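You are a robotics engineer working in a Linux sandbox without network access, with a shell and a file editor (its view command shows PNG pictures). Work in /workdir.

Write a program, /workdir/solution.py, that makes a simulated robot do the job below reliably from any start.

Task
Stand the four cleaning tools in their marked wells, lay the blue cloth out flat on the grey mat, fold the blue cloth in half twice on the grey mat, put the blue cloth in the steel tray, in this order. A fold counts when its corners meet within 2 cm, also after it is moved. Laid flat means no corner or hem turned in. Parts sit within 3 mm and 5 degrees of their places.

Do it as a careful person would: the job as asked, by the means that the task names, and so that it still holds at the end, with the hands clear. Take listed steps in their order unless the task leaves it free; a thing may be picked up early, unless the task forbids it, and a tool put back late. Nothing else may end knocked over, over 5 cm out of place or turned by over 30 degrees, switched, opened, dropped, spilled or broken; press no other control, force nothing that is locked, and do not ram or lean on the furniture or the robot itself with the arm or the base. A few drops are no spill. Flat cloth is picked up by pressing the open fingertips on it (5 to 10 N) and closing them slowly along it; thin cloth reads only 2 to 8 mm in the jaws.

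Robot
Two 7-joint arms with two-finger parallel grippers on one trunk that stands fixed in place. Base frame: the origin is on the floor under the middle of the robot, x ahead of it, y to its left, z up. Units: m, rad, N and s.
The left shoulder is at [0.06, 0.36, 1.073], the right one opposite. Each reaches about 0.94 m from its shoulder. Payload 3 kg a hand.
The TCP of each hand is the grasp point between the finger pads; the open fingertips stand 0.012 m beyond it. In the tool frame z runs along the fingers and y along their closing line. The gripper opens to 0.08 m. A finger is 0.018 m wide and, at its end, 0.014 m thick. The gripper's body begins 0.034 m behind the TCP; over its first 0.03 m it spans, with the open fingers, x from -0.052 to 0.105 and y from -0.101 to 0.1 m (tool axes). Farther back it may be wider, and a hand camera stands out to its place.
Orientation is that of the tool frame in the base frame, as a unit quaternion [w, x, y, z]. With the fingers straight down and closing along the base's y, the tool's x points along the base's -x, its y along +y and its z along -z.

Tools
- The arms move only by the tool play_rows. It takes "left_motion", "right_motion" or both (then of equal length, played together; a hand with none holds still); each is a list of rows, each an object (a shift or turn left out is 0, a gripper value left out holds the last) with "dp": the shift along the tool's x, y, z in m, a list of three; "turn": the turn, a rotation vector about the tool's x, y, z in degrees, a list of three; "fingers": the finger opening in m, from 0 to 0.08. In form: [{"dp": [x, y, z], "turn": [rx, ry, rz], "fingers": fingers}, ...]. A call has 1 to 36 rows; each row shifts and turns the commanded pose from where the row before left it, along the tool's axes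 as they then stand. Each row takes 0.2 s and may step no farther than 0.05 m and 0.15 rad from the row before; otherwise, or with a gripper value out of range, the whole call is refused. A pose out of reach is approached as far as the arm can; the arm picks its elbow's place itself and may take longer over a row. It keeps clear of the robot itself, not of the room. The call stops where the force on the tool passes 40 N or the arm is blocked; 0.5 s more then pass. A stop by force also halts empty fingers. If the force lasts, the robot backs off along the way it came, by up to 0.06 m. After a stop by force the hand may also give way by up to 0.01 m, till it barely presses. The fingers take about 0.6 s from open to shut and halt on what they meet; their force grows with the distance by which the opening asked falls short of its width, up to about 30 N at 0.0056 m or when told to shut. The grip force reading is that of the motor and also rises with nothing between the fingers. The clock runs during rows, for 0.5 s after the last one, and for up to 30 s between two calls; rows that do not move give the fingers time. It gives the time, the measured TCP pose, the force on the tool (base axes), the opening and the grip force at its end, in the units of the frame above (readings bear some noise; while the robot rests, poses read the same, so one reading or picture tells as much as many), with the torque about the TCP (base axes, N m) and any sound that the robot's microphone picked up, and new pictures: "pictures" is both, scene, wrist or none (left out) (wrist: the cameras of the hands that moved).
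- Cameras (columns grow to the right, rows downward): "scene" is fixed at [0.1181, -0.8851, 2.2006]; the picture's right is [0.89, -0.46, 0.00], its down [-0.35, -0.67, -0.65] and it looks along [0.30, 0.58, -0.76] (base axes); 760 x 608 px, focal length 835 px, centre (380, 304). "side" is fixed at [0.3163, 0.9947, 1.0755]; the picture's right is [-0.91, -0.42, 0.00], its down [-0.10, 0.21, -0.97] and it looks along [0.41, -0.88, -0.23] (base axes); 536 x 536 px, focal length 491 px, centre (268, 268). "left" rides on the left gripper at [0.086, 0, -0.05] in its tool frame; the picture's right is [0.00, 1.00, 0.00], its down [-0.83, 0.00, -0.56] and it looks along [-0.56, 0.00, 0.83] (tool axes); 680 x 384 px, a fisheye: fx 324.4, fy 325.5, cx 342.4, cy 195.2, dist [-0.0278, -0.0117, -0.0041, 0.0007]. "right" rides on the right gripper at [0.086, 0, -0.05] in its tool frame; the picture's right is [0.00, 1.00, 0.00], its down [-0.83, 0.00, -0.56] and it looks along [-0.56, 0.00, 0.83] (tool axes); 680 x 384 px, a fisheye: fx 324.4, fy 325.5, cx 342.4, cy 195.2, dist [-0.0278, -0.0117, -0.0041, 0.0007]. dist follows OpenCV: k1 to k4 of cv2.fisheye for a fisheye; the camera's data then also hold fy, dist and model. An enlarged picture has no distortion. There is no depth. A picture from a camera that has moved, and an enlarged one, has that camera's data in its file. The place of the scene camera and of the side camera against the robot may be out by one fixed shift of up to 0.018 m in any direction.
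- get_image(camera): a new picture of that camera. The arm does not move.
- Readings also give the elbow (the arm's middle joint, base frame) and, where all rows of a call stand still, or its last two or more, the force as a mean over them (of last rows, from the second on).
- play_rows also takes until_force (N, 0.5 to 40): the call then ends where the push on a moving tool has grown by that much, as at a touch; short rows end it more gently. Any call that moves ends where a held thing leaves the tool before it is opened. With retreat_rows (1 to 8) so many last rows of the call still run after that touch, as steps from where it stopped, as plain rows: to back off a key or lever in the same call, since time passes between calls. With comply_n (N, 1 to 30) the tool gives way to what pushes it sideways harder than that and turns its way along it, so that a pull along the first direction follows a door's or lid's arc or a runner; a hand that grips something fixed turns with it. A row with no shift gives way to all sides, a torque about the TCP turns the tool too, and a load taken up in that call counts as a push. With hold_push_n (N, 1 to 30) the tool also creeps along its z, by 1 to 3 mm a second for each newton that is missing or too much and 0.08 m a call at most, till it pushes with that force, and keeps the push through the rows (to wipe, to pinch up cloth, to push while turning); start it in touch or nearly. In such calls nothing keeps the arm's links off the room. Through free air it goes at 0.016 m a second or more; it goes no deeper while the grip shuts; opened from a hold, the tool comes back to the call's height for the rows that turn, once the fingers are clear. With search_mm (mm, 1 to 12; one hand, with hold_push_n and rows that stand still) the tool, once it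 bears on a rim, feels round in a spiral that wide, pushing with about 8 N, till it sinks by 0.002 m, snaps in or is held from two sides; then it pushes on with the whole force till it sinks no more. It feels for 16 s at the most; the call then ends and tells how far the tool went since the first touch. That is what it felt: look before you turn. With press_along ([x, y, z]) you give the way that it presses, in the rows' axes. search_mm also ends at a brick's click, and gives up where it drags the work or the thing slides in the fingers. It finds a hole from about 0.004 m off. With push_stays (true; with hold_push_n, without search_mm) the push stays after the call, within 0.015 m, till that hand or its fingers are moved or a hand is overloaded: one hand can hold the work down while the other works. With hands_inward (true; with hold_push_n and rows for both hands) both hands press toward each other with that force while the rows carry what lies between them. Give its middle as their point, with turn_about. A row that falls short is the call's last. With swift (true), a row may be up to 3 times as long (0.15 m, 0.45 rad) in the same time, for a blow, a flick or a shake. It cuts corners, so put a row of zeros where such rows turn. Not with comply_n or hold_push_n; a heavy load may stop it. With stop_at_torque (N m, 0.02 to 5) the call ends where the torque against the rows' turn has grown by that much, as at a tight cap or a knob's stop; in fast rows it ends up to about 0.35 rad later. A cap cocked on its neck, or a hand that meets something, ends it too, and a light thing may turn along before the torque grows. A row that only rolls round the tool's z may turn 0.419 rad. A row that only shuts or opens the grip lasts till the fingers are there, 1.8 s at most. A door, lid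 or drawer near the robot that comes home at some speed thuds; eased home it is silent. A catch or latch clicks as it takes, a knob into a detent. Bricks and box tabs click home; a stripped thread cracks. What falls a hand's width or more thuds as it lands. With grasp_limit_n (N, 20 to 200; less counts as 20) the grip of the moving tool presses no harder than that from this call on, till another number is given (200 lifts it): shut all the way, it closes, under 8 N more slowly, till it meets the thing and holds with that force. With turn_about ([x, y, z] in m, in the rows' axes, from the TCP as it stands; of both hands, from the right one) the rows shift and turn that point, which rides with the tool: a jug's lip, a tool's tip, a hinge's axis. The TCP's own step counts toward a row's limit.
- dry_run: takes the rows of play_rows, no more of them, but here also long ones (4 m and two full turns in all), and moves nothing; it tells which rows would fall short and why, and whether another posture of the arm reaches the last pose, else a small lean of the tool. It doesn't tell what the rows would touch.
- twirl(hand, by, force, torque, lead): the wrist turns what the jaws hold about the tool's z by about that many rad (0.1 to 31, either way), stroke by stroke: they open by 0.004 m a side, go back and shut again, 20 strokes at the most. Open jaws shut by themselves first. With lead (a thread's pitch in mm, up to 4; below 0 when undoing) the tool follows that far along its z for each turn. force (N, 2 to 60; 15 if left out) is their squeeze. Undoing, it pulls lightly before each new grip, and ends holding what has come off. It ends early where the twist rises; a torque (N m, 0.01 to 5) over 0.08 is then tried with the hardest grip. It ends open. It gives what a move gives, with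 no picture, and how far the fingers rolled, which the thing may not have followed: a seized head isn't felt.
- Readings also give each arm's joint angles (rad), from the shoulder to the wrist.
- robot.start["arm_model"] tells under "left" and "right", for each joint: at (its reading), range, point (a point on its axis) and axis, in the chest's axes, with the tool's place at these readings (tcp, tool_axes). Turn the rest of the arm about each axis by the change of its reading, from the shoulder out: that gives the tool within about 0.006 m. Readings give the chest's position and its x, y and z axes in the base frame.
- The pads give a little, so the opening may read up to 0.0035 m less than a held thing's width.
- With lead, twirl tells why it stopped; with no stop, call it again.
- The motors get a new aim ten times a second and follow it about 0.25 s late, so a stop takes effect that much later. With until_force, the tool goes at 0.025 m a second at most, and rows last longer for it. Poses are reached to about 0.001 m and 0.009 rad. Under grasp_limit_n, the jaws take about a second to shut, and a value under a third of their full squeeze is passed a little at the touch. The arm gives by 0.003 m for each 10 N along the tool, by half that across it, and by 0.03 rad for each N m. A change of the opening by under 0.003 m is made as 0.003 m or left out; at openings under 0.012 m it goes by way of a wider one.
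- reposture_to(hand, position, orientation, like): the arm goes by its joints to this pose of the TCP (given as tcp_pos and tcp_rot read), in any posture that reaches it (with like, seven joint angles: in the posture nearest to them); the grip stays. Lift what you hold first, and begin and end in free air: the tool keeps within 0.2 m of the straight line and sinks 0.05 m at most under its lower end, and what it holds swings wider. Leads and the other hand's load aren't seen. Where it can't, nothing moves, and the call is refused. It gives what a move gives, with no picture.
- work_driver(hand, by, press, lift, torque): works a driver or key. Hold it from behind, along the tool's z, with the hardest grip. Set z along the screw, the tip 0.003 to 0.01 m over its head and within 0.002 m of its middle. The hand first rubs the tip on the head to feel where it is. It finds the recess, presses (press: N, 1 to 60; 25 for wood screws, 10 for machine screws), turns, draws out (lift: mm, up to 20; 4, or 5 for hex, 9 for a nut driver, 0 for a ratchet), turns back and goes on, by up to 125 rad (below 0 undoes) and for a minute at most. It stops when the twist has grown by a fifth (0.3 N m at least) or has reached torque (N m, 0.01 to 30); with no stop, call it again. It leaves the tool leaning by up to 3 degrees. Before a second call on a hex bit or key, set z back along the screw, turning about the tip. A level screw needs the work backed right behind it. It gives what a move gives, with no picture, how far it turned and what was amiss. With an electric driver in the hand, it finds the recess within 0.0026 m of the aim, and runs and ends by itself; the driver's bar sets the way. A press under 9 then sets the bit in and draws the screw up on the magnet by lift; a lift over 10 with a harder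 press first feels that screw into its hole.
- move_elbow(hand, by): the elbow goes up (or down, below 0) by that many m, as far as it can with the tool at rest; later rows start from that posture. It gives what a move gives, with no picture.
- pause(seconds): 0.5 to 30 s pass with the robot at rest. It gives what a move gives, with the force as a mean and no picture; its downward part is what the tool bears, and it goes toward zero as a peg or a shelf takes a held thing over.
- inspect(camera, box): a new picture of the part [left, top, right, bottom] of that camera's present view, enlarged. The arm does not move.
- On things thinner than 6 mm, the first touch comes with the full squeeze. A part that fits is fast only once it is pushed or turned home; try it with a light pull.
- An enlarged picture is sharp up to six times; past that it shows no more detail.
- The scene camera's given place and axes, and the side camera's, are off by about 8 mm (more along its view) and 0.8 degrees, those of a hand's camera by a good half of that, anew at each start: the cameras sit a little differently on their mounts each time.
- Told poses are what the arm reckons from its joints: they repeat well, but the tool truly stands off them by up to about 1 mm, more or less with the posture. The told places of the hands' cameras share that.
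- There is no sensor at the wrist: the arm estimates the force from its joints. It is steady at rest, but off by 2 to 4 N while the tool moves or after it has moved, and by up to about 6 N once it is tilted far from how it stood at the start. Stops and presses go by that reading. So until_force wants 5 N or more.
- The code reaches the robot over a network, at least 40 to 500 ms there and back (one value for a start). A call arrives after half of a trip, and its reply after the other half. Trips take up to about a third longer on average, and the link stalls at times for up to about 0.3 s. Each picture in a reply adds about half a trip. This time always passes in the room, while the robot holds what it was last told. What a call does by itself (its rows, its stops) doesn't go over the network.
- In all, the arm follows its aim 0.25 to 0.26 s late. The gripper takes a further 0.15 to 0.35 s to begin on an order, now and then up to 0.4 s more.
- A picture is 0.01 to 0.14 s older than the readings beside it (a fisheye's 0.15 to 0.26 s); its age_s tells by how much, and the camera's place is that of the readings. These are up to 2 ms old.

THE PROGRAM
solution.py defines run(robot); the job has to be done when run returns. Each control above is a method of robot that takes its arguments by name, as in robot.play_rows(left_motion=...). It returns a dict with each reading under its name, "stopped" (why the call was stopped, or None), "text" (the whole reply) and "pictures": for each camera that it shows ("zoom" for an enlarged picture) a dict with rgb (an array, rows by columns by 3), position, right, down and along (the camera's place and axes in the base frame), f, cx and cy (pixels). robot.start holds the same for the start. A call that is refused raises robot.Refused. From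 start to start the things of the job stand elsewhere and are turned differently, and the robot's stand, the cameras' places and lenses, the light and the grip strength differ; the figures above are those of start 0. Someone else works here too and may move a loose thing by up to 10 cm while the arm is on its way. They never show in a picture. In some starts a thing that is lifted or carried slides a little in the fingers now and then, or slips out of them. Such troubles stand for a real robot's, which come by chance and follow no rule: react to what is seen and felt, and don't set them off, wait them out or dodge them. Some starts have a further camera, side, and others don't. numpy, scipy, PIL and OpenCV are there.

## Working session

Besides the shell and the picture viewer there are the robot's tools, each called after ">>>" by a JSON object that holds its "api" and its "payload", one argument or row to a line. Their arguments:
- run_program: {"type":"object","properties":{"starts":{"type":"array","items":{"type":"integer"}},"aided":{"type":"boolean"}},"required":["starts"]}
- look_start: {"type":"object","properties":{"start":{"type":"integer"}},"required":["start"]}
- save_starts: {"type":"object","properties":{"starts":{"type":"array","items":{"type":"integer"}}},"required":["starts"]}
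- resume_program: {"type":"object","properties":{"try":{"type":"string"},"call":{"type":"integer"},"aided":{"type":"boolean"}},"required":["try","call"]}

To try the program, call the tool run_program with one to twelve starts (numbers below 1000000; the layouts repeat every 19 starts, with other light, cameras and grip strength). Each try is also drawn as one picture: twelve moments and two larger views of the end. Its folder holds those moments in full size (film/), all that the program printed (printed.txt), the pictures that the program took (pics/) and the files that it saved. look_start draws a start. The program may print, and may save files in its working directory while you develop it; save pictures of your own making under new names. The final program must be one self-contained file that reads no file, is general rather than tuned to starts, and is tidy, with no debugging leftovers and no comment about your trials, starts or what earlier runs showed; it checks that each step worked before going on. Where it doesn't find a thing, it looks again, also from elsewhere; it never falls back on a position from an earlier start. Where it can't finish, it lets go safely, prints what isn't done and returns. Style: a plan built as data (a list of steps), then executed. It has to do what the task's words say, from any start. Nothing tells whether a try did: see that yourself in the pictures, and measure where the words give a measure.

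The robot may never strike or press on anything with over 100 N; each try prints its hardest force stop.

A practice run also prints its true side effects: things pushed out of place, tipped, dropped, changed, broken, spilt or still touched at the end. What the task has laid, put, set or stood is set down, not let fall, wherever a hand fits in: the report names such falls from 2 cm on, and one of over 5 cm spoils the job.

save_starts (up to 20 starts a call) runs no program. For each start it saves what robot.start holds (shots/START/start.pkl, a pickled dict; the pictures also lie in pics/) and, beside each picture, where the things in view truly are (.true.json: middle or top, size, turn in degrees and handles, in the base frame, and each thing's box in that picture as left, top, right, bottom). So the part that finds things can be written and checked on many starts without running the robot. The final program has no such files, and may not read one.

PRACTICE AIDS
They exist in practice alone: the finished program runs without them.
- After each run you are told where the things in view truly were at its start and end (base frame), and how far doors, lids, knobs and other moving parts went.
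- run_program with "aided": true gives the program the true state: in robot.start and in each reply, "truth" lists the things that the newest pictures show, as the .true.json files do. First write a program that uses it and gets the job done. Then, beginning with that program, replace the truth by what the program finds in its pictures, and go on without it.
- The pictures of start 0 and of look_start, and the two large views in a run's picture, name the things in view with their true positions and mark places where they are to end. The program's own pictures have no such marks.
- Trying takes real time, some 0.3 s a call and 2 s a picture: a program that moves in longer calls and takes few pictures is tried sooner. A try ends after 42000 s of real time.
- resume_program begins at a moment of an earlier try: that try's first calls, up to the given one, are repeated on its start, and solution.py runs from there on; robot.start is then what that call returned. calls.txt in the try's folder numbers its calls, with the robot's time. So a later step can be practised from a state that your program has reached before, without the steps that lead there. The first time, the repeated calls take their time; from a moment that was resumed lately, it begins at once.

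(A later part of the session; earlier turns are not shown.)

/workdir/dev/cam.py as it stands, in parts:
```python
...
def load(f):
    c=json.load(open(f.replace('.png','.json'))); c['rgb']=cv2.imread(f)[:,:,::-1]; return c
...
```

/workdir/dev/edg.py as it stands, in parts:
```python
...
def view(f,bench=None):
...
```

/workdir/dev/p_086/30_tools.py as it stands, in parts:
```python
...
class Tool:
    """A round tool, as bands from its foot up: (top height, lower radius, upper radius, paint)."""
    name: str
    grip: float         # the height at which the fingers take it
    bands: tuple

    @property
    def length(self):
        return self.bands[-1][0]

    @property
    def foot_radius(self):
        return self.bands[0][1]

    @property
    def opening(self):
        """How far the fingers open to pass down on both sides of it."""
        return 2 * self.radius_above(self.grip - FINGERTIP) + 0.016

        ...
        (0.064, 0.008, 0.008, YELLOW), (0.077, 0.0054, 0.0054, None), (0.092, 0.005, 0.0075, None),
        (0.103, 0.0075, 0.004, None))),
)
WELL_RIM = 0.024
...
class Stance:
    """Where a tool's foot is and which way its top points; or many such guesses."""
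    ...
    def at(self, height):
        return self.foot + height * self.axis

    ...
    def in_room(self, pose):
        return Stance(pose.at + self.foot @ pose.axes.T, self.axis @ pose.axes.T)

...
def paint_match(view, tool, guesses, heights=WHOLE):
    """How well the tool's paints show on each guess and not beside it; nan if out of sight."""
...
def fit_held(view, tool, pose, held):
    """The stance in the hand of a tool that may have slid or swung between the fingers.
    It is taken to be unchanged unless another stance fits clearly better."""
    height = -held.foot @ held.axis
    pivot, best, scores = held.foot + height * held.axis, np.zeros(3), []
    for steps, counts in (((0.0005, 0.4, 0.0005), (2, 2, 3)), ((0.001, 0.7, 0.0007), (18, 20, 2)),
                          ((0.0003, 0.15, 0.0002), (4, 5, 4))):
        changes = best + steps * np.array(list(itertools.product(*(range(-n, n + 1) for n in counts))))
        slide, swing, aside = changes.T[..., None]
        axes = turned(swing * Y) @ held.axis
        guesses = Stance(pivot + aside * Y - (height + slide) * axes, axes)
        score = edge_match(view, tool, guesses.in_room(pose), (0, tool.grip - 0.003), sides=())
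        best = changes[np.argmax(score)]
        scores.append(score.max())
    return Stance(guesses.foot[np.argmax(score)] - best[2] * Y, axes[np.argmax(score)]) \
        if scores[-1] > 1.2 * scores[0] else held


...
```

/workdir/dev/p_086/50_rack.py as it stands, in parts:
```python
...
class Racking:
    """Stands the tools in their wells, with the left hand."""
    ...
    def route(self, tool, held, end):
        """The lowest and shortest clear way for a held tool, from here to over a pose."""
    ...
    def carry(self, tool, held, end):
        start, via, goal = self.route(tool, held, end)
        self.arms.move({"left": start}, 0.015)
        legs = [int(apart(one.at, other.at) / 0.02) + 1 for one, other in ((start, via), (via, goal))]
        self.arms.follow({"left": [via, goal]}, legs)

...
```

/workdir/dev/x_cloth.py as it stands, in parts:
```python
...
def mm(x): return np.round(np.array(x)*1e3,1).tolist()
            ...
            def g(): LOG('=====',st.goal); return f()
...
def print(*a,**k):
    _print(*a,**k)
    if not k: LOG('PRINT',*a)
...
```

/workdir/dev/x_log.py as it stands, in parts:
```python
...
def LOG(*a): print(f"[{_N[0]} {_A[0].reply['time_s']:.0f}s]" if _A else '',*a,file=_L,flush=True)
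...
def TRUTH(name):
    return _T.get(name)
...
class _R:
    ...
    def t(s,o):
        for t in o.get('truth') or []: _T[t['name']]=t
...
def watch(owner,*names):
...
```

View /workdir/dev/o.jpg

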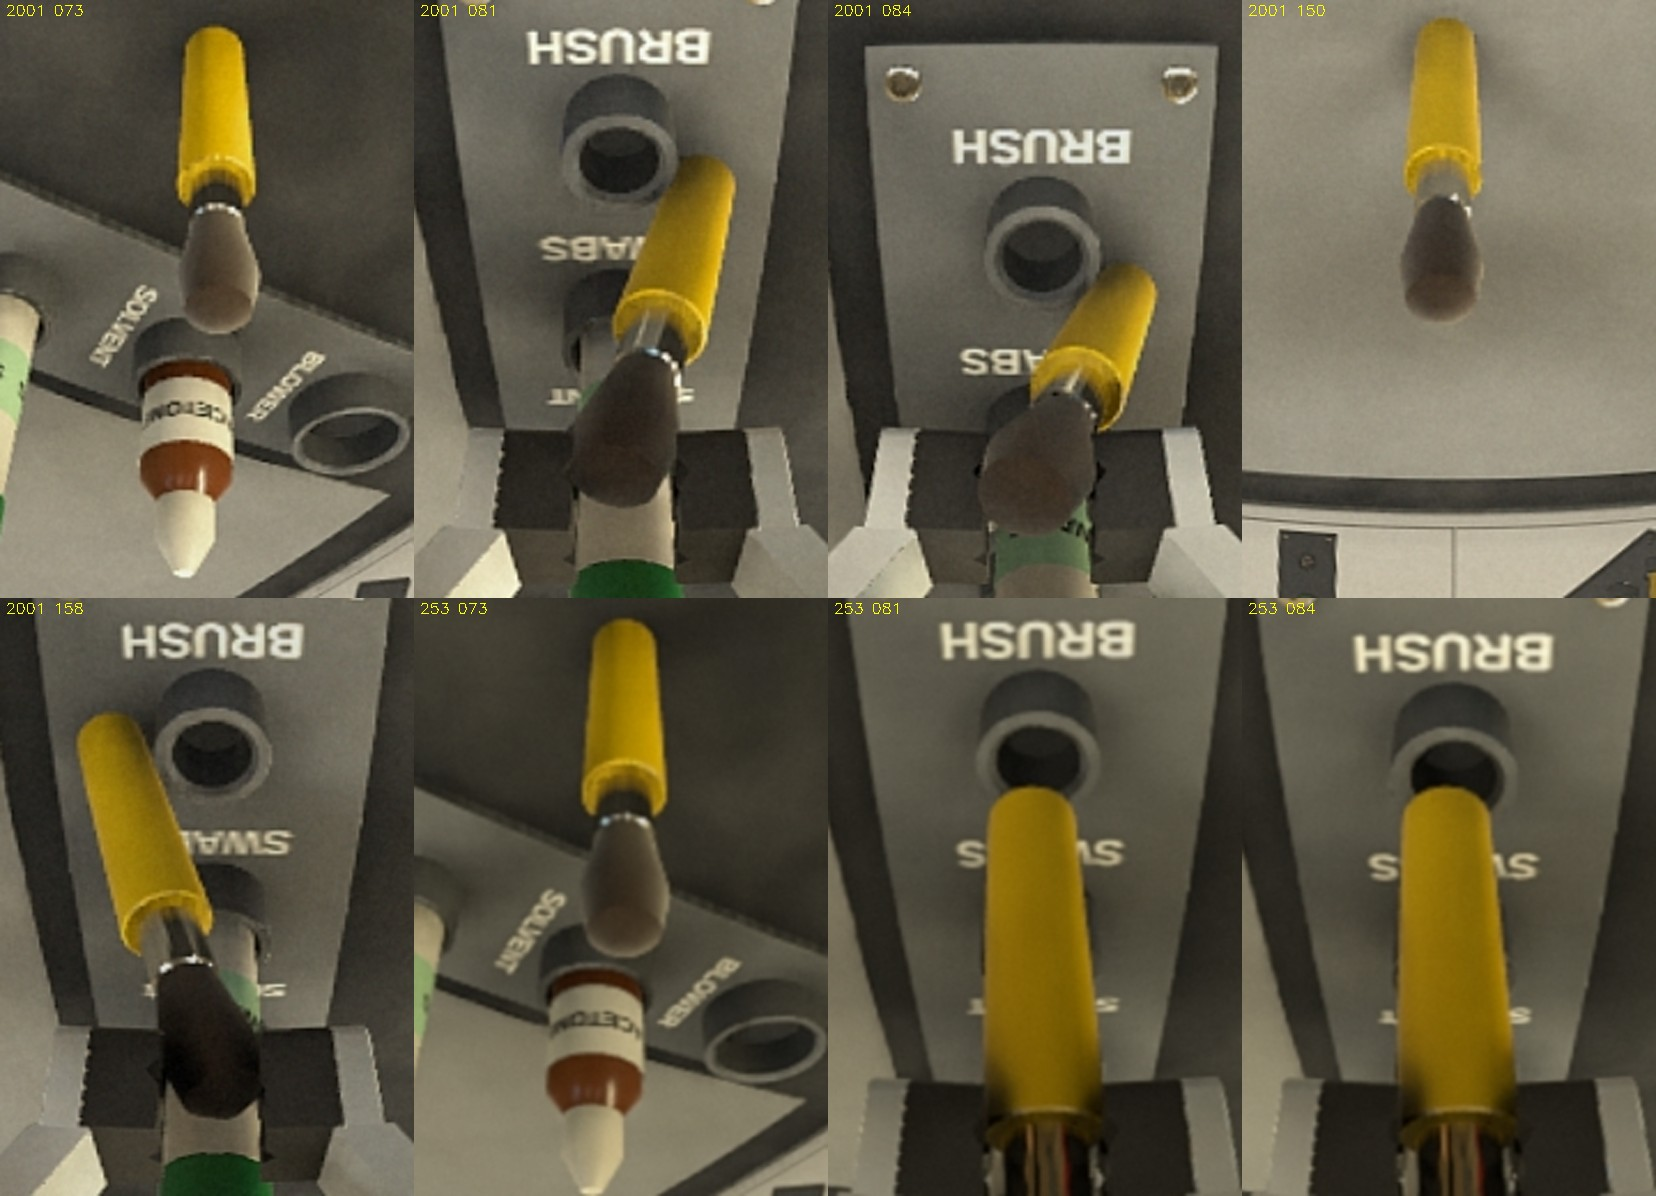

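```bash
cd /workdir && cat > dev/brs.py <<'E'
import cv2,glob,json,sys,numpy as np
from multiprocessing import Pool
def f(r):
    out=[]
    for p in sorted(glob.glob(r+'/pics/*_left.png')):
        j=json.load(open(p[:-3]+'json'))
        if j['position'][2]>1.0: continue
        i=cv2.imread(p); h=cv2.cvtColor(i,cv2.COLOR_BGR2HSV)
        y=((h[...,0]>17)&(h[...,0]<35)&(h[...,1]>170)&(h[...,2]>60))[:,290:400].astype('u1')
        y=cv2.morphologyEx(y,cv2.MORPH_OPEN,np.ones((5,5)))
        n,l,st,c=cv2.connectedComponentsWithStats(y)
        if n<2: continue
        k=1+st[1:,4].argmax(); x0,y0,w,hh,a=st[k]
        if y0>165 and a>1800 and y0+hh>240: out.append(f'{p[-12:-9]}:{y0}-{y0+hh}')
    return r,out
with Pool(8) as P:
    for r,o in P.map(f,sorted(sum([glob.glob('runs/'+a+'_*') for a in sys.argv[1:]],[]))):
        odd=[x for x in o if not 338<int(x.split('-')[1])<365]
        if odd or len(o)!=2: print(r[5:],o)
E
python3 dev/brs.py '0[3-8][0-9]' 2>&1 | grep -v "\[\]" | cut -c1-220 | tail -50; grep -l "left the tool\|slipped" runs/*/printed.txt | tr '\n' ' '
```

```text
076_start209 ['062:180-291', '064:180-289']
076_start210 ['102:191-335', '104:191-327']
076_start211 ['104:185-313', '106:186-312']
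085_start212 ['121:189-334', '124:189-333']
085_start213 ['103:178-311', '105:178-311']
085_start214 ['103:190-320', '105:190-320']
085_start215 ['081:184-316', '084:184-317']
085_start216 ['102:181-303', '104:181-303']
085_start217 ['085:189-338', '087:189-330']
085_start218 ['102:190-330', '104:190-326']
085_start219 ['102:192-312', '104:192-312']
085_start220 ['101:191-313', '103:191-313']
085_start221 ['082:187-317', '084:187-317']
085_start222 ['102:192-324', '104:192-324']
085_start223 ['081:186-319', '084:186-321']
086_start218 ['101:192-330', '103:192-330']
086_start224 ['102:191-322', '104:191-322']
086_start225 ['082:184-315', '085:184-316']
086_start226 ['103:186-317', '105:186-316']
086_start227 ['082:179-308', '084:178-308']
086_start228 ['060:175-307', '062:175-304']
086_start229 ['102:186-322', '104:186-322']
086_start230 ['104:187-327', '106:186-328']
086_start231 ['111:180-313', '113:180-313']
086_start232 ['102:189-330', '104:190-324']
086_start233 ['102:182-302', '104:182-301']
086_start234 ['082:187-313', '084:187-313']
087_start235 ['139:189-313', '141:189-312']
087_start236 ['082:192-308', '084:193-310']
087_start237 ['165:181-323', '167:181-325']
087_start238 ['101:184-319', '103:184-322']
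087_start239 ['102:178-315', '104:178-315']
087_start240 ['081:184-304', '083:184-306']
087_start241 ['103:178-314', '105:178-314']
087_start242 ['082:179-312', '085:179-311']
087_start243 ['081:180-316', '084:179-315']
087_start244 ['090:194-334', '093:194-334']
087_start245 ['105:187-318', '107:187-317']
087_start246 ['081:189-312', '084:189-313']
088_start1000 ['089:194-335', '091:194-336']
088_start2001 ['081:193-278', '136:188-279', '158:175-276']
088_start247 ['061:190-333', '063:190-333']
088_start248 ['102:177-309', '104:177-307']
088_start249 ['103:185-315', '105:185-318']
088_start250 ['102:169-302', '104:169-301']
088_start251 ['102:174-302', '104:174-301']
088_start252 ['102:188-309', '104:188-310']
088_start30002 ['109:195-337', '111:196-335']
088_start400003 ['082:183-333', '085:183-333']
088_start500004 ['060:177-295', '062:177-295']
runs/030_start6/printed.txt runs/032_start7/printed.txt runs/033_start18/printed.txt runs/033_start6/printed.txt runs/034_start6/printed.txt runs/039_start20/printed.txt runs/039_start23/printed.txt runs/039_start26/printed.txt runs/039_start27/printed.txt runs/040_start39/printed.txt runs/040_start46/printed.txt runs/040_start48/printed.txt runs/040_start49/printed.txt runs/053_start57/printed.txt runs/053_start63/printed.txt runs/065_start163/printed.txt runs/075_start75/printed.txt runs/075_start84/printed.txt runs/076_start206/printed.txt runs/076_start208/printed.txt runs/085_start212/printed.txt runs/086_start224/printed.txt runs/087_start235/printed.txt runs/087_start237/printed.txt runs/088_start1000/printed.txt runs/088_start2001/printed.txt 
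```

```bash
cd /workdir && cat > dev/brs2.py <<'E'
import cv2,glob,json,sys,numpy as np
from multiprocessing import Pool
def f(r):
    out=[]
    for p in sorted(glob.glob(r+'/pics/*_left.png')):
        j=json.load(open(p[:-3]+'json'))
        if j['position'][2]>1.0: continue
        i=cv2.imread(p); h=cv2.cvtColor(i,cv2.COLOR_BGR2HSV)
        y=((h[...,0]>17)&(h[...,0]<35)&(h[...,1]>170)&(h[...,2]>60))[:,290:400].astype('u1')
        y=cv2.morphologyEx(y,cv2.MORPH_OPEN,np.ones((5,5)))
        n,l,st,c=cv2.connectedComponentsWithStats(y)
        if n<2: continue
        k=1+st[1:,4].argmax(); x0,y0,w,hh,a=st[k]
        if y0>150 and a>1500 and y0+hh>240: out.append((p,y0,y0+hh))
    return out
with Pool(8) as P: R=sum(P.map(f,sorted(sum([glob.glob('runs/'+a+'_*') for a in sys.argv[1:]],[]))),[])
print(len(R)); R=[r for r in R if r[2]-r[1]<116]; print(len(R))
ims=[]
for p,a,b in R[:44]:
    i=cv2.imread(p)[134:384,275:415].copy(); cv2.putText(i,p.split('/')[1].replace('start','')+' '+p[-12:-9],(2,12),0,0.42,(0,255,255)); ims.append(i)
while len(ims)%11: ims.append(ims[0]*0)
cv2.imwrite('dev/o.jpg',np.vstack([np.hstack(ims[i:i+11]) for i in range(0,len(ims),11)]),[1,88])
E
python3 dev/brs2.py '0[3-8][0-9]'; for f in $(grep -l "left the tool\|slipped" runs/*/printed.txt); do d=$(dirname $f); [ -f $d/log.txt ] && echo $d $(grep -B3 "PRINT Trouble.*left the tool" $d/log.txt | grep -o "^\[[0-9]* \|take (.[a-z ]*\|row [0-9]*" | tr '\n' ' '); done
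```

```text
342
24
runs/030_start6
runs/032_start7
runs/033_start18
runs/033_start6
runs/034_start6
runs/039_start20
runs/039_start23 [34 row 10 [51 row 9 [80 row 4 [80 row 4
runs/039_start26 [0 [14 [63 row 11 [63 row 11
runs/039_start27
runs/040_start39 [0 [14 [28 row 3 [28 row 3 [30 [62 row 8 [62 row 8
runs/040_start46 [0 [14 [28 row 3 [28 row 3 [30 [54 row 10 [64 row 3 [64 row 3
runs/040_start48 [0 [14 [63 row 13 [63 row 13
runs/040_start49 [14 [34 row 10 [45 row 3 [45 row 3
runs/053_start57 [0 [14 [63 row 12 [63 row 12
runs/053_start63 [0 [14 [45 row 3 [45 row 3
runs/065_start163 [34 row 9 [51 row 10 [63 row 9 [63 row 9
runs/075_start75 [0 [14 [46 row 8 [46 row 8
runs/075_start84 [0 [14 [63 row 11 [63 row 11
runs/086_start224 [0 [14 [45 row 3 [45 row 3
```

View /workdir/dev/o.jpg

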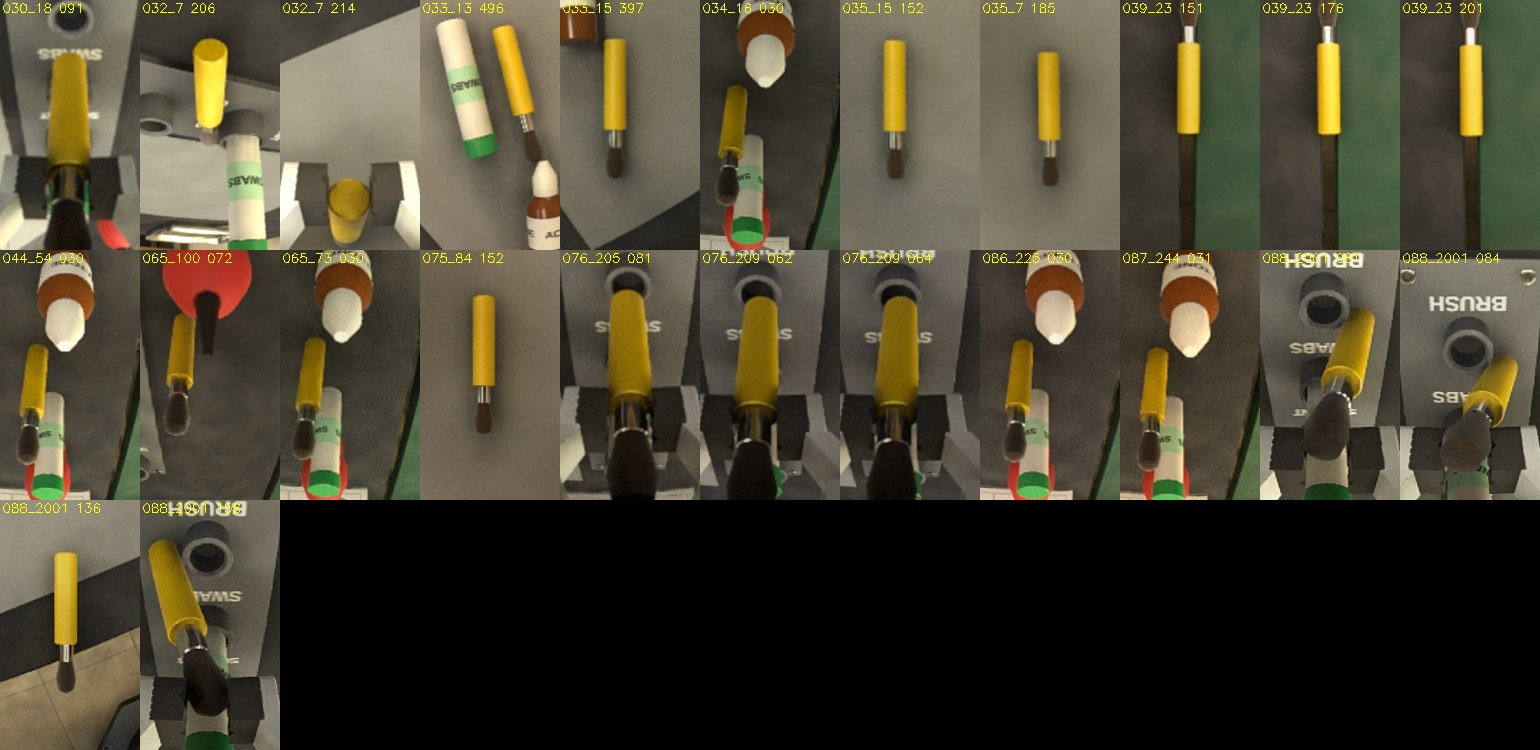

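```bash
cd /workdir && cat dev/x_tools.py | head -40; python3 - <<'E'
p='/workdir/dev/p/30_tools.py'; s=open(p).read()
s=s.replace('''    bands: tuple

    @property
    def length''','''    bands: tuple
    sag: float = 0      # how far it can slide down between the fingers and still hang by its top

    @property
    def length''')
s=s.replace('''        (0.103, 0.0075, 0.004, None))),
)''','''        (0.103, 0.0075, 0.004, None)), sag=0.03),
)''')
s=s.replace('''((0.001, 0.7, 0.0007), (18, 20, 2)),
                          ((0.0003''','''((0.001, 0.7, 0.0007), (slides, 20, 2)),
                          ((0.0003''')
s=s.replace('''    height = -held.foot @ held.axis
    pivot''','''    height, slides = -held.foot @ held.axis, max(18, int(1000 * tool.sag) + 4)
    pivot''')
open(p,'w').write(s)
p='/workdir/dev/p/50_rack.py'; s=open(p).read()
s=s.replace('''        start, via, goal = self.route(tool, held, end)
''','''        start, via, goal = self.route(tool, Stance(held.at(-tool.sag), held.axis), end)
''')
open(p,'w').write(s)
E
cat > /tmp/x_h.py <<'E'
SKIP=['camera','cloth','corner']
_fh=fit_held
def fit_held(view,tool,pose,held):
    r=_fh(view,tool,pose,held); g=r.in_room(pose)[None]; t=TRUTH(tool.name)
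    LOG('HELD',tool.name,f'V{view.n}','open',view.arms.opening('left'),'change',mm(r.foot-held.foot),'paint',np.round([paint_match(view,tool,g,h)[0] for h in((0,.03),(0,.05))],2),'mid',mm(g[0].at(tool.length/2)+.74*Z),'true',t and mm(t['centre']),t and t.get('tilt'))
    _H.append((view.n,tool.name,held.foot,held.axis,r.foot,r.axis)); pickle.dump(_H,open('held.pkl','wb'))
    return r
_H=[]
_c=Racking.carry
def _carry(s,tool,*a):
    o=s.arms.opening('left'); _c(s,tool,*a); LOG('carried',tool.name,o,s.arms.opening('left'),s.arms.reply['left_grasp_force'])
Racking.carry=_carry
watch(Racking,'take','rescue','let_go')
E
dev/build.sh dev/x_log.py dev/x_cloth.py /tmp/x_h.py && python3 dev/smoke.py
```

```text
watch(globals(),'find_mat','calibrate','find_tool')
watch(Racking,'sight','feel_way','take','look_at_held','route','insert','rescue','recover')
_fw=find_well
def find_well(v,t,c,*a):
    r=_fw(v,t,c,*a)
    if len(a)>2: LOG('   well',np.round((r[0]-c)[:2]*1e3,1),round(r[1],2))
    return r
_fl=fit_level
def fit_level(v,t,s,h=WHOLE,*a):
    r=_fl(v,t,s,h,*a)
    if h==(0,0.03): LOG('   foot',r.foot,'shift',np.round((r.foot-s.foot)[:2]*1e3,1))
    return r
_sf=Arms.set_fingers
def _sf2(s,h,o,**k):
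    _sf(s,h,o,**k)
    if o==0: LOG('   fingers',o,'->',[(s.opening(x),s.reply[x+'_grasp_force']) for x in h],_f(s.pose(h[0])))
Arms.set_fingers=_sf2
def prelude(arms,scene,R):
    rng=np.random.default_rng(int(scene.mat[0]*1e6)); todo=[TOOLS[k] for k in rng.permutation(4)[:1]]; old=Racking.carry
    def carry(s,tool,held,end):
        if tool not in todo or not all(x.upright for x in scene.stances.values()): return old(s,tool,held,end)
        todo.remove(tool)
        start,via,goal=s.route(tool,held,end); arms.move({'left':start},0.015)
        legs=[int(apart(a.at,b.at)/0.02)+1 for a,b in ((start,via),(via,goal))]
        rows=arms.rows({'left':[via,goal]},legs); k=rng.integers(0,max(1,len(rows['left'])-3)); rows['left'][k]['fingers']=0.05
        arms.play(rows); LOG('TEST DROP',tool.name,k,len(rows['left'])); raise Trouble('test drop '+tool.name)
    Racking.carry=carry
def main(robot):
    arms=Arms(robot); scene=Scene(); survey(arms,scene); LOG('bench',arms.bench_height,arms.mount); R=Racking(arms,scene); prelude(arms,scene,R)
    for k in range(6):
        try: R.stand_all(); print('OK'); break
        except Trouble as e: print('TROUBLE',e); LOG('TROUBLE',e); R.recover()
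def run(robot): guarded(main,robot)
1830 lines
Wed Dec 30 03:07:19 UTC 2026
The job is done.
0 calls 0 s
```

>>> {"api": "run_program", "payload": {
  "starts": [2001,1000,235,237,224,212,206,208,163,84,75,57],
  "aided": true
}}

```text
start 2001: the program ran to its end; ended at 166 s after 95 calls; force stops 0; side effects: none; picture: runs/089_start2001/film.png
truly, at the start (base frame, m): dust blower middle [0.578, 0.46, 0.797], turned 70.0 degrees; dropper bottle middle [0.649, 0.495, 0.785], turned -121.0 degrees; swab tube middle [0.854, 0.47, 0.789], turned -86.0 degrees; lens brush middle [0.752, 0.453, 0.791], turned -117.0 degrees; blue cloth middle [0.628, -0.226, 0.746], its own corners [[0.56, -0.337, 0.741], [0.715, -0.374, 0.741], [0.619, -0.145, 0.749], [0.555, -0.073, 0.741]], 52% lying open; grey mat top [0.768, 0.115, 0.742], turned -90.0 degrees; steel tray top [0.913, -0.21, 0.744], turned -90.0 degrees; steel tray middle [0.913, -0.21, 0.752], turned -90.0 degrees
truly, at the end (base frame, m): dust blower middle [0.875, 0.346, 0.803], turned 72.0 degrees; dropper bottle middle [0.802, 0.345, 0.791], turned -61.0 degrees; swab tube middle [0.734, 0.345, 0.795], turned -26.0 degrees; lens brush middle [0.672, 0.345, 0.798], turned -56.0 degrees; blue cloth middle [0.628, -0.226, 0.746], its own corners [[0.56, -0.337, 0.741], [0.715, -0.374, 0.741], [0.619, -0.145, 0.749], [0.555, -0.073, 0.741]], 52% lying open; grey mat top [0.768, 0.115, 0.742], turned -90.0 degrees; steel tray top [0.913, -0.21, 0.744], turned -90.0 degrees; leaflet middle [1.075, 0.167, 0.873], turned -90.0 degrees; thumb nut middle [0.908, 0.648, 0.746], turned 90.0 degrees; thumb nut middle [0.838, 0.648, 0.746], turned 90.0 degrees; glass trap chamber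 middle [0.983, 0.648, 0.775], turned -90.0 degrees; thumb nut middle [0.768, 0.648, 0.746], turned 90.0 degrees; magnet coil middle [0.943, 0.748, 0.749], turned -90.0 degrees; cooling plate middle [0.793, 0.747, 0.745], turned -90.0 degrees
The job is done.
END gap 340.9

start 1000: the program ran to its end; ended at 206 s after 117 calls; force stops 0; side effects: none; picture: runs/089_start1000/film.png
truly, at the start (base frame, m): dust blower middle [0.453, 0.434, 0.797], turned -16.0 degrees; dropper bottle middle [0.854, 0.445, 0.785], turned -27.0 degrees; swab tube middle [0.583, 0.458, 0.789], turned -114.0 degrees; lens brush middle [0.531, 0.451, 0.791], turned -123.0 degrees; blue cloth middle [0.454, -0.252, 0.746], its own corners [[0.364, -0.344, 0.741], [0.506, -0.416, 0.741], [0.465, -0.171, 0.749], [0.418, -0.086, 0.741]], 51% lying open; grey mat top [0.568, 0.115, 0.742], turned -90.0 degrees; steel tray top [0.713, -0.21, 0.744], turned -90.0 degrees; thumb nut middle [0.568, 0.648, 0.746], turned 90.0 degrees; steel tray middle [0.713, -0.21, 0.752], turned -90.0 degrees; thumb nut middle [0.638, 0.648, 0.746], turned 90.0 degrees; thumb nut middle [0.708, 0.648, 0.746], turned 90.0 degrees
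truly, at the end (base frame, m): dust blower middle [0.676, 0.346, 0.803], turned -29.0 degrees; dropper bottle middle [0.602, 0.346, 0.791], turned -13.0 degrees; swab tube middle [0.533, 0.345, 0.795], turned -114.0 degrees; lens brush middle [0.472, 0.346, 0.798], turned -63.0 degrees; blue cloth middle [0.454, -0.252, 0.746], its own corners [[0.364, -0.344, 0.741], [0.506, -0.416, 0.741], [0.465, -0.171, 0.749], [0.418, -0.086, 0.741]], 51% lying open; grey mat top [0.568, 0.115, 0.742], turned -90.0 degrees; steel tray top [0.713, -0.21, 0.744], turned -90.0 degrees; thumb nut middle [0.638, 0.648, 0.746], turned 90.0 degrees; thumb nut middle [0.568, 0.648, 0.746], turned 90.0 degrees; leaflet middle [0.906, 0.178, 0.873], turned -85.0 degrees; thumb nut middle [0.708, 0.648, 0.746], turned 90.0 degrees; glass trap chamber middle [0.783, 0.648, 0.775], turned -90.0 degrees; cooling plate middle [0.593, 0.748, 0.745], turned -90.0 degrees; magnet coil middle [0.742, 0.748, 0.749], turned -90.0 degrees
Trouble: stopped in row 3 (left hand): the held thing left the tool; the commanded pose is now the measured one
The job is done.
END gap 341.5

start 235: the program ran to its end; ended at 169 s after 95 calls; force stops 0; side effects: none; picture: runs/089_start235/film.png
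truly, at the start (base frame, m): dust blower middle [0.524, 0.376, 0.797], turned -86.0 degrees; dropper bottle middle [0.614, 0.437, 0.785], turned 36.0 degrees; swab tube middle [0.744, 0.397, 0.789], turned -72.0 degrees; lens brush middle [0.681, 0.405, 0.791], turned -58.0 degrees; blue cloth middle [0.537, -0.288, 0.746], its own corners [[0.483, -0.405, 0.741], [0.641, -0.425, 0.741], [0.52, -0.208, 0.749], [0.447, -0.144, 0.741]], 51% lying open; grey mat top [0.618, 0.065, 0.742], turned -90.0 degrees; steel tray top [0.763, -0.26, 0.744], turned -90.0 degrees; steel tray middle [0.763, -0.26, 0.752], turned -90.0 degrees; thumb nut middle [0.618, 0.598, 0.746], turned 90.0 degrees
truly, at the end (base frame, m): dust blower middle [0.725, 0.295, 0.803], turned -84.0 degrees; dropper bottle middle [0.652, 0.296, 0.791], turned 126.0 degrees; swab tube middle [0.584, 0.295, 0.795], turned -72.0 degrees; lens brush middle [0.522, 0.295, 0.798], turned 2.0 degrees; blue cloth middle [0.537, -0.288, 0.746], its own corners [[0.483, -0.405, 0.741], [0.641, -0.425, 0.741], [0.52, -0.208, 0.749], [0.447, -0.144, 0.741]], 51% lying open; grey mat top [0.618, 0.065, 0.742], turned -90.0 degrees; steel tray top [0.763, -0.26, 0.744], turned -90.0 degrees; thumb nut middle [0.618, 0.598, 0.746], turned 90.0 degrees; thumb nut middle [0.688, 0.598, 0.746], turned 90.0 degrees; thumb nut middle [0.758, 0.598, 0.746], turned 90.0 degrees; leaflet middle [0.941, 0.214, 0.873], turned -82.0 degrees; cooling plate middle [0.643, 0.698, 0.745], turned -90.0 degrees; glass trap chamber middle [0.833, 0.598, 0.775], turned -90.0 degrees
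The job is done.
END gap 341.5

start 237: the program ran to its end; ended at 391 s after 187 calls; force stops 0; side effects: none; picture: runs/089_start237/film.png
truly, at the start (base frame, m): dust blower middle [0.561, 0.563, 0.797], turned -99.0 degrees; dropper bottle middle [0.784, 0.497, 0.785], turned -113.0 degrees; swab tube middle [0.84, 0.432, 0.789], turned -56.0 degrees; lens brush middle [0.601, 0.491, 0.791], turned -64.0 degrees; blue cloth middle [0.548, -0.184, 0.746], its own corners [[0.459, -0.277, 0.741], [0.601, -0.348, 0.741], [0.558, -0.103, 0.749], [0.511, -0.019, 0.741]], 51% lying open; grey mat top [0.668, 0.165, 0.742], turned -90.0 degrees; steel tray top [0.813, -0.16, 0.744], turned -90.0 degrees
truly, at the end (base frame, m): dust blower middle [0.776, 0.395, 0.803], turned -99.0 degrees; dropper bottle middle [0.701, 0.395, 0.791], turned -109.0 degrees; swab tube middle [0.635, 0.395, 0.795], turned 101.0 degrees; lens brush middle [0.572, 0.394, 0.798], turned -18.0 degrees; blue cloth middle [0.548, -0.184, 0.746], its own corners [[0.459, -0.277, 0.741], [0.601, -0.348, 0.741], [0.558, -0.103, 0.749], [0.511, -0.019, 0.741]], 51% lying open; grey mat top [0.668, 0.165, 0.742], turned -90.0 degrees; steel tray top [0.813, -0.16, 0.744], turned -90.0 degrees; thumb nut middle [0.668, 0.698, 0.746], turned 90.0 degrees; thumb nut middle [0.738, 0.698, 0.746], turned 90.0 degrees; thumb nut middle [0.808, 0.698, 0.746], turned 90.0 degrees; leaflet middle [1.007, 0.308, 0.873], turned -94.0 degrees; cooling plate middle [0.693, 0.797, 0.745], turned -90.0 degrees; glass trap chamber middle [0.883, 0.698, 0.775], turned -90.0 degrees
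Trouble: stopped in row 3 (left hand): the held thing left the tool; the commanded pose is now the measured one
Trouble: stopped in row 13 (left hand): the held thing left the tool; the commanded pose is now the measured one
Trouble: stopped in row 3 (left hand): the held thing left the tool; the commanded pose is now the measured one
Trouble: stopped in row 3 (left hand): the held thing left the tool; the commanded pose is now the measured one
The job is done.
END gap 341.1

start 224: the program ran to its end; ended at 180 s after 89 calls; force stops 0; side effects: none; picture: runs/089_start224/film.png
truly, at the start (base frame, m): dust blower middle [0.574, 0.466, 0.797], turned -130.0 degrees; dropper bottle middle [0.662, 0.485, 0.785], turned -38.0 degrees; swab tube middle [0.71, 0.428, 0.789], turned -74.0 degrees; lens brush middle [0.731, 0.468, 0.791], turned -92.0 degrees; blue cloth middle [0.546, -0.241, 0.746], its own corners [[0.464, -0.341, 0.741], [0.613, -0.4, 0.741], [0.55, -0.159, 0.749], [0.495, -0.079, 0.741]], 51% lying open; grey mat top [0.668, 0.115, 0.742], turned -90.0 degrees; steel tray top [0.813, -0.21, 0.744], turned -90.0 degrees; steel tray middle [0.813, -0.21, 0.752], turned -90.0 degrees; thumb nut middle [0.668, 0.648, 0.746], turned 90.0 degrees; thumb nut middle [0.738, 0.648, 0.746], turned 90.0 degrees
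truly, at the end (base frame, m): dust blower middle [0.775, 0.345, 0.803], turned -129.0 degrees; dropper bottle middle [0.703, 0.344, 0.791], turned 97.0 degrees; swab tube middle [0.634, 0.345, 0.795], turned -74.0 degrees; lens brush middle [0.572, 0.346, 0.798], turned -78.0 degrees; blue cloth middle [0.546, -0.241, 0.746], its own corners [[0.464, -0.341, 0.741], [0.613, -0.4, 0.741], [0.55, -0.159, 0.749], [0.495, -0.079, 0.741]], 51% lying open; grey mat top [0.668, 0.115, 0.742], turned -90.0 degrees; steel tray top [0.813, -0.21, 0.744], turned -90.0 degrees; leaflet middle [0.987, 0.228, 0.873], turned -84.0 degrees; thumb nut middle [0.808, 0.648, 0.746], turned 90.0 degrees; thumb nut middle [0.738, 0.648, 0.746], turned 90.0 degrees; glass trap chamber middle [0.883, 0.648, 0.775], turned -90.0 degrees; thumb nut middle [0.668, 0.648, 0.746], turned 90.0 degrees; magnet coil middle [0.843, 0.748, 0.749], turned -90.0 degrees; cooling plate middle [0.693, 0.747, 0.745], turned -90.0 degrees
The job is done.
END gap 342.0

start 212: the program ran to its end; ended at 264 s after 144 calls; force stops 0; side effects: none; picture: runs/089_start212/film.png
truly, at the start (base frame, m): dust blower middle [0.575, 0.518, 0.797], turned 129.0 degrees; dropper bottle middle [0.842, 0.517, 0.785], turned 152.0 degrees; swab tube middle [0.763, 0.512, 0.789], turned -84.0 degrees; lens brush middle [0.635, 0.493, 0.791], turned -96.0 degrees; blue cloth middle [0.601, -0.191, 0.746], its own corners [[0.514, -0.286, 0.741], [0.659, -0.353, 0.741], [0.609, -0.109, 0.749], [0.559, -0.026, 0.741]], 51% lying open; grey mat top [0.718, 0.165, 0.742], turned -90.0 degrees; steel tray top [0.863, -0.16, 0.744], turned -90.0 degrees; steel tray middle [0.863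, -0.16, 0.752], turned -90.0 degrees; thumb nut middle [0.718, 0.698, 0.746], turned 90.0 degrees
truly, at the end (base frame, m): dust blower middle [0.826, 0.395, 0.803], turned 128.0 degrees; dropper bottle middle [0.752, 0.396, 0.791], turned -80.0 degrees; swab tube middle [0.684, 0.396, 0.795], turned -83.0 degrees; lens brush middle [0.622, 0.395, 0.797], turned -66.0 degrees; blue cloth middle [0.601, -0.191, 0.746], its own corners [[0.514, -0.286, 0.741], [0.659, -0.353, 0.741], [0.609, -0.109, 0.749], [0.559, -0.026, 0.741]], 51% lying open; grey mat top [0.718, 0.165, 0.742], turned -90.0 degrees; steel tray top [0.863, -0.16, 0.744], turned -90.0 degrees; leaflet middle [1.028, 0.242, 0.873], turned -82.0 degrees; thumb nut middle [0.788, 0.698, 0.746], turned 90.0 degrees; thumb nut middle [0.858, 0.698, 0.746], turned 90.0 degrees; glass trap chamber middle [0.933, 0.698, 0.775], turned -90.0 degrees; thumb nut middle [0.718, 0.698, 0.746], turned 90.0 degrees; magnet coil middle [0.892, 0.798, 0.749], turned -90.0 degrees; cooling plate middle [0.743, 0.798, 0.745], turned -90.0 degrees
Trouble: stopped in row 3 (left hand): the held thing left the tool; the commanded pose is now the measured one
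Trouble: stopped in row 14 (left hand): the held thing left the tool; the commanded pose is now the measured one
Trouble: stopped in row 3 (left hand): the held thing left the tool; the commanded pose is now the measured one
The job is done.
END gap 341.9

start 206: the program ran to its end; ended at 160 s after 95 calls; force stops 0; side effects: none; picture: runs/089_start206/film.png
truly, at the start (base frame, m): dust blower middle [0.798, 0.401, 0.797], turned -98.0 degrees; dropper bottle middle [0.574, 0.422, 0.785], turned -39.0 degrees; swab tube middle [0.715, 0.408, 0.789], turned -115.0 degrees; lens brush middle [0.655, 0.399, 0.791], turned -92.0 degrees; blue cloth middle [0.564, -0.316, 0.746], its own corners [[0.494, -0.426, 0.741], [0.649, -0.465, 0.741], [0.557, -0.234, 0.748], [0.493, -0.161, 0.741]], 51% lying open; grey mat top [0.668, 0.065, 0.742], turned -90.0 degrees; steel tray top [0.813, -0.26, 0.744], turned -90.0 degrees; steel tray middle [0.813, -0.26, 0.752], turned -90.0 degrees
truly, at the end (base frame, m): dust blower middle [0.776, 0.296, 0.803], turned -100.0 degrees; dropper bottle middle [0.702, 0.294, 0.791], turned -21.0 degrees; swab tube middle [0.634, 0.295, 0.795], turned -101.0 degrees; lens brush middle [0.572, 0.295, 0.798], turned -17.0 degrees; blue cloth middle [0.564, -0.316, 0.746], its own corners [[0.494, -0.426, 0.741], [0.649, -0.465, 0.741], [0.557, -0.234, 0.748], [0.493, -0.161, 0.741]], 51% lying open; grey mat top [0.668, 0.065, 0.742], turned -90.0 degrees; steel tray top [0.813, -0.26, 0.744], turned -90.0 degrees; leaflet middle [1.01, 0.24, 0.873], turned -92.0 degrees; thumb nut middle [0.808, 0.598, 0.746], turned 90.0 degrees; thumb nut middle [0.738, 0.598, 0.746], turned 90.0 degrees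; glass trap chamber middle [0.883, 0.598, 0.775], turned -90.0 degrees; thumb nut middle [0.668, 0.598, 0.746], turned 90.0 degrees; magnet coil middle [0.842, 0.698, 0.749], turned -90.0 degrees; cooling plate middle [0.693, 0.698, 0.745], turned -90.0 degrees
The job is done.
END gap 341.7

start 208: the program ran to its end; ended at 156 s after 89 calls; force stops 0; side effects: none; picture: runs/089_start208/film.png
truly, at the start (base frame, m): dust blower middle [0.717, 0.352, 0.797], turned -40.0 degrees; dropper bottle middle [0.74, 0.434, 0.785], turned 156.0 degrees; swab tube middle [0.602, 0.435, 0.789], turned -95.0 degrees; lens brush middle [0.535, 0.392, 0.791], turned -89.0 degrees; blue cloth middle [0.418, -0.266, 0.746], its own corners [[0.351, -0.378, 0.741], [0.507, -0.414, 0.741], [0.409, -0.185, 0.749], [0.344, -0.113, 0.741]], 51% lying open; grey mat top [0.568, 0.065, 0.742], turned -90.0 degrees; steel tray top [0.713, -0.26, 0.744], turned -90.0 degrees; steel tray middle [0.713, -0.26, 0.752], turned -90.0 degrees; thumb nut middle [0.568, 0.598, 0.746], turned 90.0 degrees; thumb nut middle [0.638, 0.598, 0.746], turned 90.0 degrees; thumb nut middle [0.708, 0.598, 0.746], turned 90.0 degrees
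truly, at the end (base frame, m): dust blower middle [0.675, 0.296, 0.803], turned -39.0 degrees; dropper bottle middle [0.602, 0.296, 0.791], turned -173.0 degrees; swab tube middle [0.534, 0.295, 0.795], turned -95.0 degrees; lens brush middle [0.472, 0.295, 0.798], turned -32.0 degrees; blue cloth middle [0.418, -0.266, 0.746], its own corners [[0.351, -0.378, 0.741], [0.507, -0.414, 0.741], [0.409, -0.185, 0.749], [0.344, -0.113, 0.741]], 51% lying open; grey mat top [0.568, 0.065, 0.742], turned -90.0 degrees; steel tray top [0.713, -0.26, 0.744], turned -90.0 degrees; leaflet middle [0.893, 0.115, 0.873], turned -89.0 degrees; thumb nut middle [0.708, 0.598, 0.746], turned 90.0 degrees; thumb nut middle [0.638, 0.598, 0.746], turned 90.0 degrees; glass trap chamber middle [0.783, 0.598, 0.775], turned -90.0 degrees; thumb nut middle [0.568, 0.598, 0.746], turned 90.0 degrees; magnet coil middle [0.742, 0.698, 0.749], turned -90.0 degrees; cooling plate middle [0.593, 0.698, 0.745], turned -90.0 degrees
The job is done.
END gap 342.3

start 163: the program ran to its end; ended at 209 s after 115 calls; force stops 1, the hardest at 40 N; side effects: none; picture: runs/089_start163/film.png
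truly, at the start (base frame, m): dust blower middle [0.499, 0.408, 0.797], turned 115.0 degrees; dropper bottle middle [0.567, 0.418, 0.785], turned 75.0 degrees; swab tube middle [0.844, 0.401, 0.789], turned -60.0 degrees; lens brush middle [0.719, 0.486, 0.791], turned -106.0 degrees; blue cloth middle [0.551, -0.213, 0.746], its own corners [[0.476, -0.318, 0.741], [0.627, -0.367, 0.741], [0.552, -0.127, 0.746], [0.489, -0.054, 0.743]], 51% lying open; grey mat top [0.668, 0.115, 0.742], turned -90.0 degrees; steel tray top [0.813, -0.21, 0.744], turned -90.0 degrees
truly, at the end (base frame, m): dust blower middle [0.775, 0.345, 0.803], turned 115.0 degrees; dropper bottle middle [0.702, 0.345, 0.791], turned -120.0 degrees; swab tube middle [0.634, 0.345, 0.795], turned -60.0 degrees; lens brush middle [0.572, 0.345, 0.798], turned -106.0 degrees; blue cloth middle [0.551, -0.213, 0.746], its own corners [[0.476, -0.318, 0.741], [0.627, -0.367, 0.741], [0.552, -0.127, 0.746], [0.489, -0.054, 0.743]], 51% lying open; grey mat top [0.668, 0.115, 0.742], turned -90.0 degrees; steel tray top [0.813, -0.21, 0.744], turned -90.0 degrees; thumb nut middle [0.668, 0.648, 0.746], turned 90.0 degrees; thumb nut middle [0.738, 0.648, 0.746], turned 90.0 degrees; thumb nut middle [0.808, 0.648, 0.746], turned 90.0 degrees; leaflet middle [0.985, 0.222, 0.873], turned -93.0 degrees; cooling plate middle [0.693, 0.748, 0.745], turned -90.0 degrees; glass trap chamber middle [0.883, 0.648, 0.775], turned -90.0 degrees
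Trouble: the dust blower did not go into its well
The job is done.
END gap 342.1

start 84: the program ran to its end; ended at 241 s after 132 calls; force stops 0; side effects: none; picture: runs/089_start84/film.png
truly, at the start (base frame, m): dust blower middle [0.487, 0.431, 0.797], turned 128.0 degrees; dropper bottle middle [0.734, 0.407, 0.785], turned 43.0 degrees; swab tube middle [0.601, 0.435, 0.789], turned -103.0 degrees; lens brush middle [0.631, 0.381, 0.791], turned -92.0 degrees; blue cloth middle [0.497, -0.282, 0.746], its own corners [[0.449, -0.404, 0.741], [0.609, -0.413, 0.741], [0.475, -0.204, 0.749], [0.398, -0.144, 0.741]], 51% lying open; grey mat top [0.618, 0.065, 0.742], turned -90.0 degrees; steel tray top [0.763, -0.26, 0.744], turned -90.0 degrees; steel tray middle [0.763, -0.26, 0.752], turned -90.0 degrees; thumb nut middle [0.618, 0.598, 0.746], turned 90.0 degrees; thumb nut middle [0.688, 0.598, 0.746], turned 90.0 degrees
truly, at the end (base frame, m): dust blower middle [0.725, 0.296, 0.803], turned 128.0 degrees; dropper bottle middle [0.652, 0.296, 0.791], turned 27.0 degrees; swab tube middle [0.583, 0.295, 0.795], turned 48.0 degrees; lens brush middle [0.521, 0.296, 0.798], turned -47.0 degrees; blue cloth middle [0.497, -0.282, 0.746], its own corners [[0.449, -0.404, 0.741], [0.609, -0.413, 0.741], [0.475, -0.204, 0.749], [0.398, -0.144, 0.741]], 51% lying open; grey mat top [0.618, 0.065, 0.742], turned -90.0 degrees; steel tray top [0.763, -0.26, 0.744], turned -90.0 degrees; thumb nut middle [0.618, 0.598, 0.746], turned 90.0 degrees; thumb nut middle [0.688, 0.598, 0.746], turned 90.0 degrees; thumb nut middle [0.758, 0.598, 0.746], turned 90.0 degrees; leaflet middle [0.959, 0.195, 0.873], turned -91.0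 degrees; glass trap chamber middle [0.833, 0.598, 0.775], turned -90.0 degrees; cooling plate middle [0.643, 0.698, 0.745], turned -90.0 degrees
Trouble: stopped in row 8 (left hand): the held thing left the tool; the commanded pose is now the measured one
The job is done.
END gap 341.9

start 75: the program ran to its end; ended at 210 s after 105 calls; force stops 0; side effects: none; picture: runs/089_start75/film.png
truly, at the start (base frame, m): dust blower middle [0.717, 0.352, 0.797], turned -40.0 degrees; dropper bottle middle [0.74, 0.433, 0.785], turned 156.0 degrees; swab tube middle [0.602, 0.435, 0.789], turned -95.0 degrees; lens brush middle [0.535, 0.392, 0.791], turned -89.0 degrees; blue cloth middle [0.418, -0.266, 0.746], its own corners [[0.351, -0.378, 0.741], [0.507, -0.414, 0.741], [0.409, -0.185, 0.749], [0.344, -0.113, 0.741]], 51% lying open; grey mat top [0.568, 0.065, 0.742], turned -90.0 degrees; steel tray top [0.713, -0.26, 0.744], turned -90.0 degrees; steel tray middle [0.713, -0.26, 0.752], turned -90.0 degrees; leaflet middle [0.893, 0.114, 0.873], turned -89.0 degrees; thumb nut middle [0.638, 0.598, 0.746], turned 90.0 degrees; thumb nut middle [0.568, 0.598, 0.746], turned 90.0 degrees; thumb nut middle [0.708, 0.598, 0.746], turned 90.0 degrees; glass trap chamber middle [0.783, 0.598, 0.775], turned -90.0 degrees
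truly, at the end (base frame, m): dust blower middle [0.676, 0.294, 0.803], turned -39.0 degrees; dropper bottle middle [0.602, 0.296, 0.791], turned -173.0 degrees; swab tube middle [0.534, 0.295, 0.795], turned -100.0 degrees; lens brush middle [0.471, 0.295, 0.798], turned -29.0 degrees; blue cloth middle [0.418, -0.266, 0.746], its own corners [[0.351, -0.378, 0.741], [0.507, -0.414, 0.741], [0.409, -0.185, 0.749], [0.344, -0.113, 0.741]], 51% lying open; grey mat top [0.568, 0.065, 0.742], turned -90.0 degrees; steel tray top [0.713, -0.26, 0.744], turned -90.0 degrees; leaflet middle [0.893, 0.114, 0.873], turned -89.0 degrees; thumb nut middle [0.708, 0.598, 0.746], turned 90.0 degrees; thumb nut middle [0.638, 0.598, 0.746], turned 90.0 degrees; glass trap chamber middle [0.783, 0.598, 0.775], turned -90.0 degrees; thumb nut middle [0.568, 0.598, 0.746], turned 90.0 degrees; magnet coil middle [0.743, 0.698, 0.749], turned -90.0 degrees; cooling plate middle [0.593, 0.697, 0.745], turned -90.0 degrees
Trouble: stopped in row 3 (left hand): the held thing left the tool; the commanded pose is now the measured one
The job is done.
END gap 342.3

start 57: the program ran to its end; ended at 362 s after 174 calls; force stops 0; side effects: none; picture: runs/089_start57/film.png
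truly, at the start (base frame, m): dust blower middle [0.562, 0.526, 0.797], turned 94.0 degrees; dropper bottle middle [0.863, 0.533, 0.785], turned 16.0 degrees; swab tube middle [0.635, 0.5, 0.789], turned -106.0 degrees; lens brush middle [0.76, 0.489, 0.791], turned -67.0 degrees; blue cloth middle [0.635, -0.203, 0.746], its own corners [[0.568, -0.313, 0.741], [0.723, -0.351, 0.741], [0.626, -0.121, 0.749], [0.561, -0.05, 0.741]], 51% lying open; grey mat top [0.718, 0.165, 0.742], turned -90.0 degrees; steel tray top [0.863, -0.16, 0.744], turned -90.0 degrees; steel tray middle [0.863, -0.16, 0.752], turned -90.0 degrees
truly, at the end (base frame, m): dust blower middle [0.825, 0.396, 0.803], turned 94.0 degrees; dropper bottle middle [0.752, 0.395, 0.791], turned 152.0 degrees; swab tube middle [0.684, 0.395, 0.795], turned -106.0 degrees; lens brush middle [0.622, 0.395, 0.798], turned -48.0 degrees; blue cloth middle [0.635, -0.203, 0.746], its own corners [[0.568, -0.313, 0.741], [0.723, -0.351, 0.741], [0.626, -0.121, 0.749], [0.561, -0.05, 0.741]], 51% lying open; grey mat top [0.718, 0.165, 0.742], turned -90.0 degrees; steel tray top [0.863, -0.16, 0.744], turned -90.0 degrees; thumb nut middle [0.718, 0.698, 0.746], turned 90.0 degrees; thumb nut middle [0.788, 0.698, 0.746], turned 90.0 degrees; thumb nut middle [0.858, 0.698, 0.746], turned 90.0 degrees; leaflet middle [1.055, 0.297, 0.873], turned -89.0 degrees; cooling plate middle [0.743, 0.797, 0.745], turned -90.0 degrees; glass trap chamber middle [0.933, 0.698, 0.775], turned -90.0 degrees
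Trouble: stopped in row 1 (left hand): the held thing left the tool; the commanded pose is now the measured one
Trouble: stopped in row 5 (left hand): the held thing left the tool; the commanded pose is now the measured one
The job is done.
END gap 341.8
```

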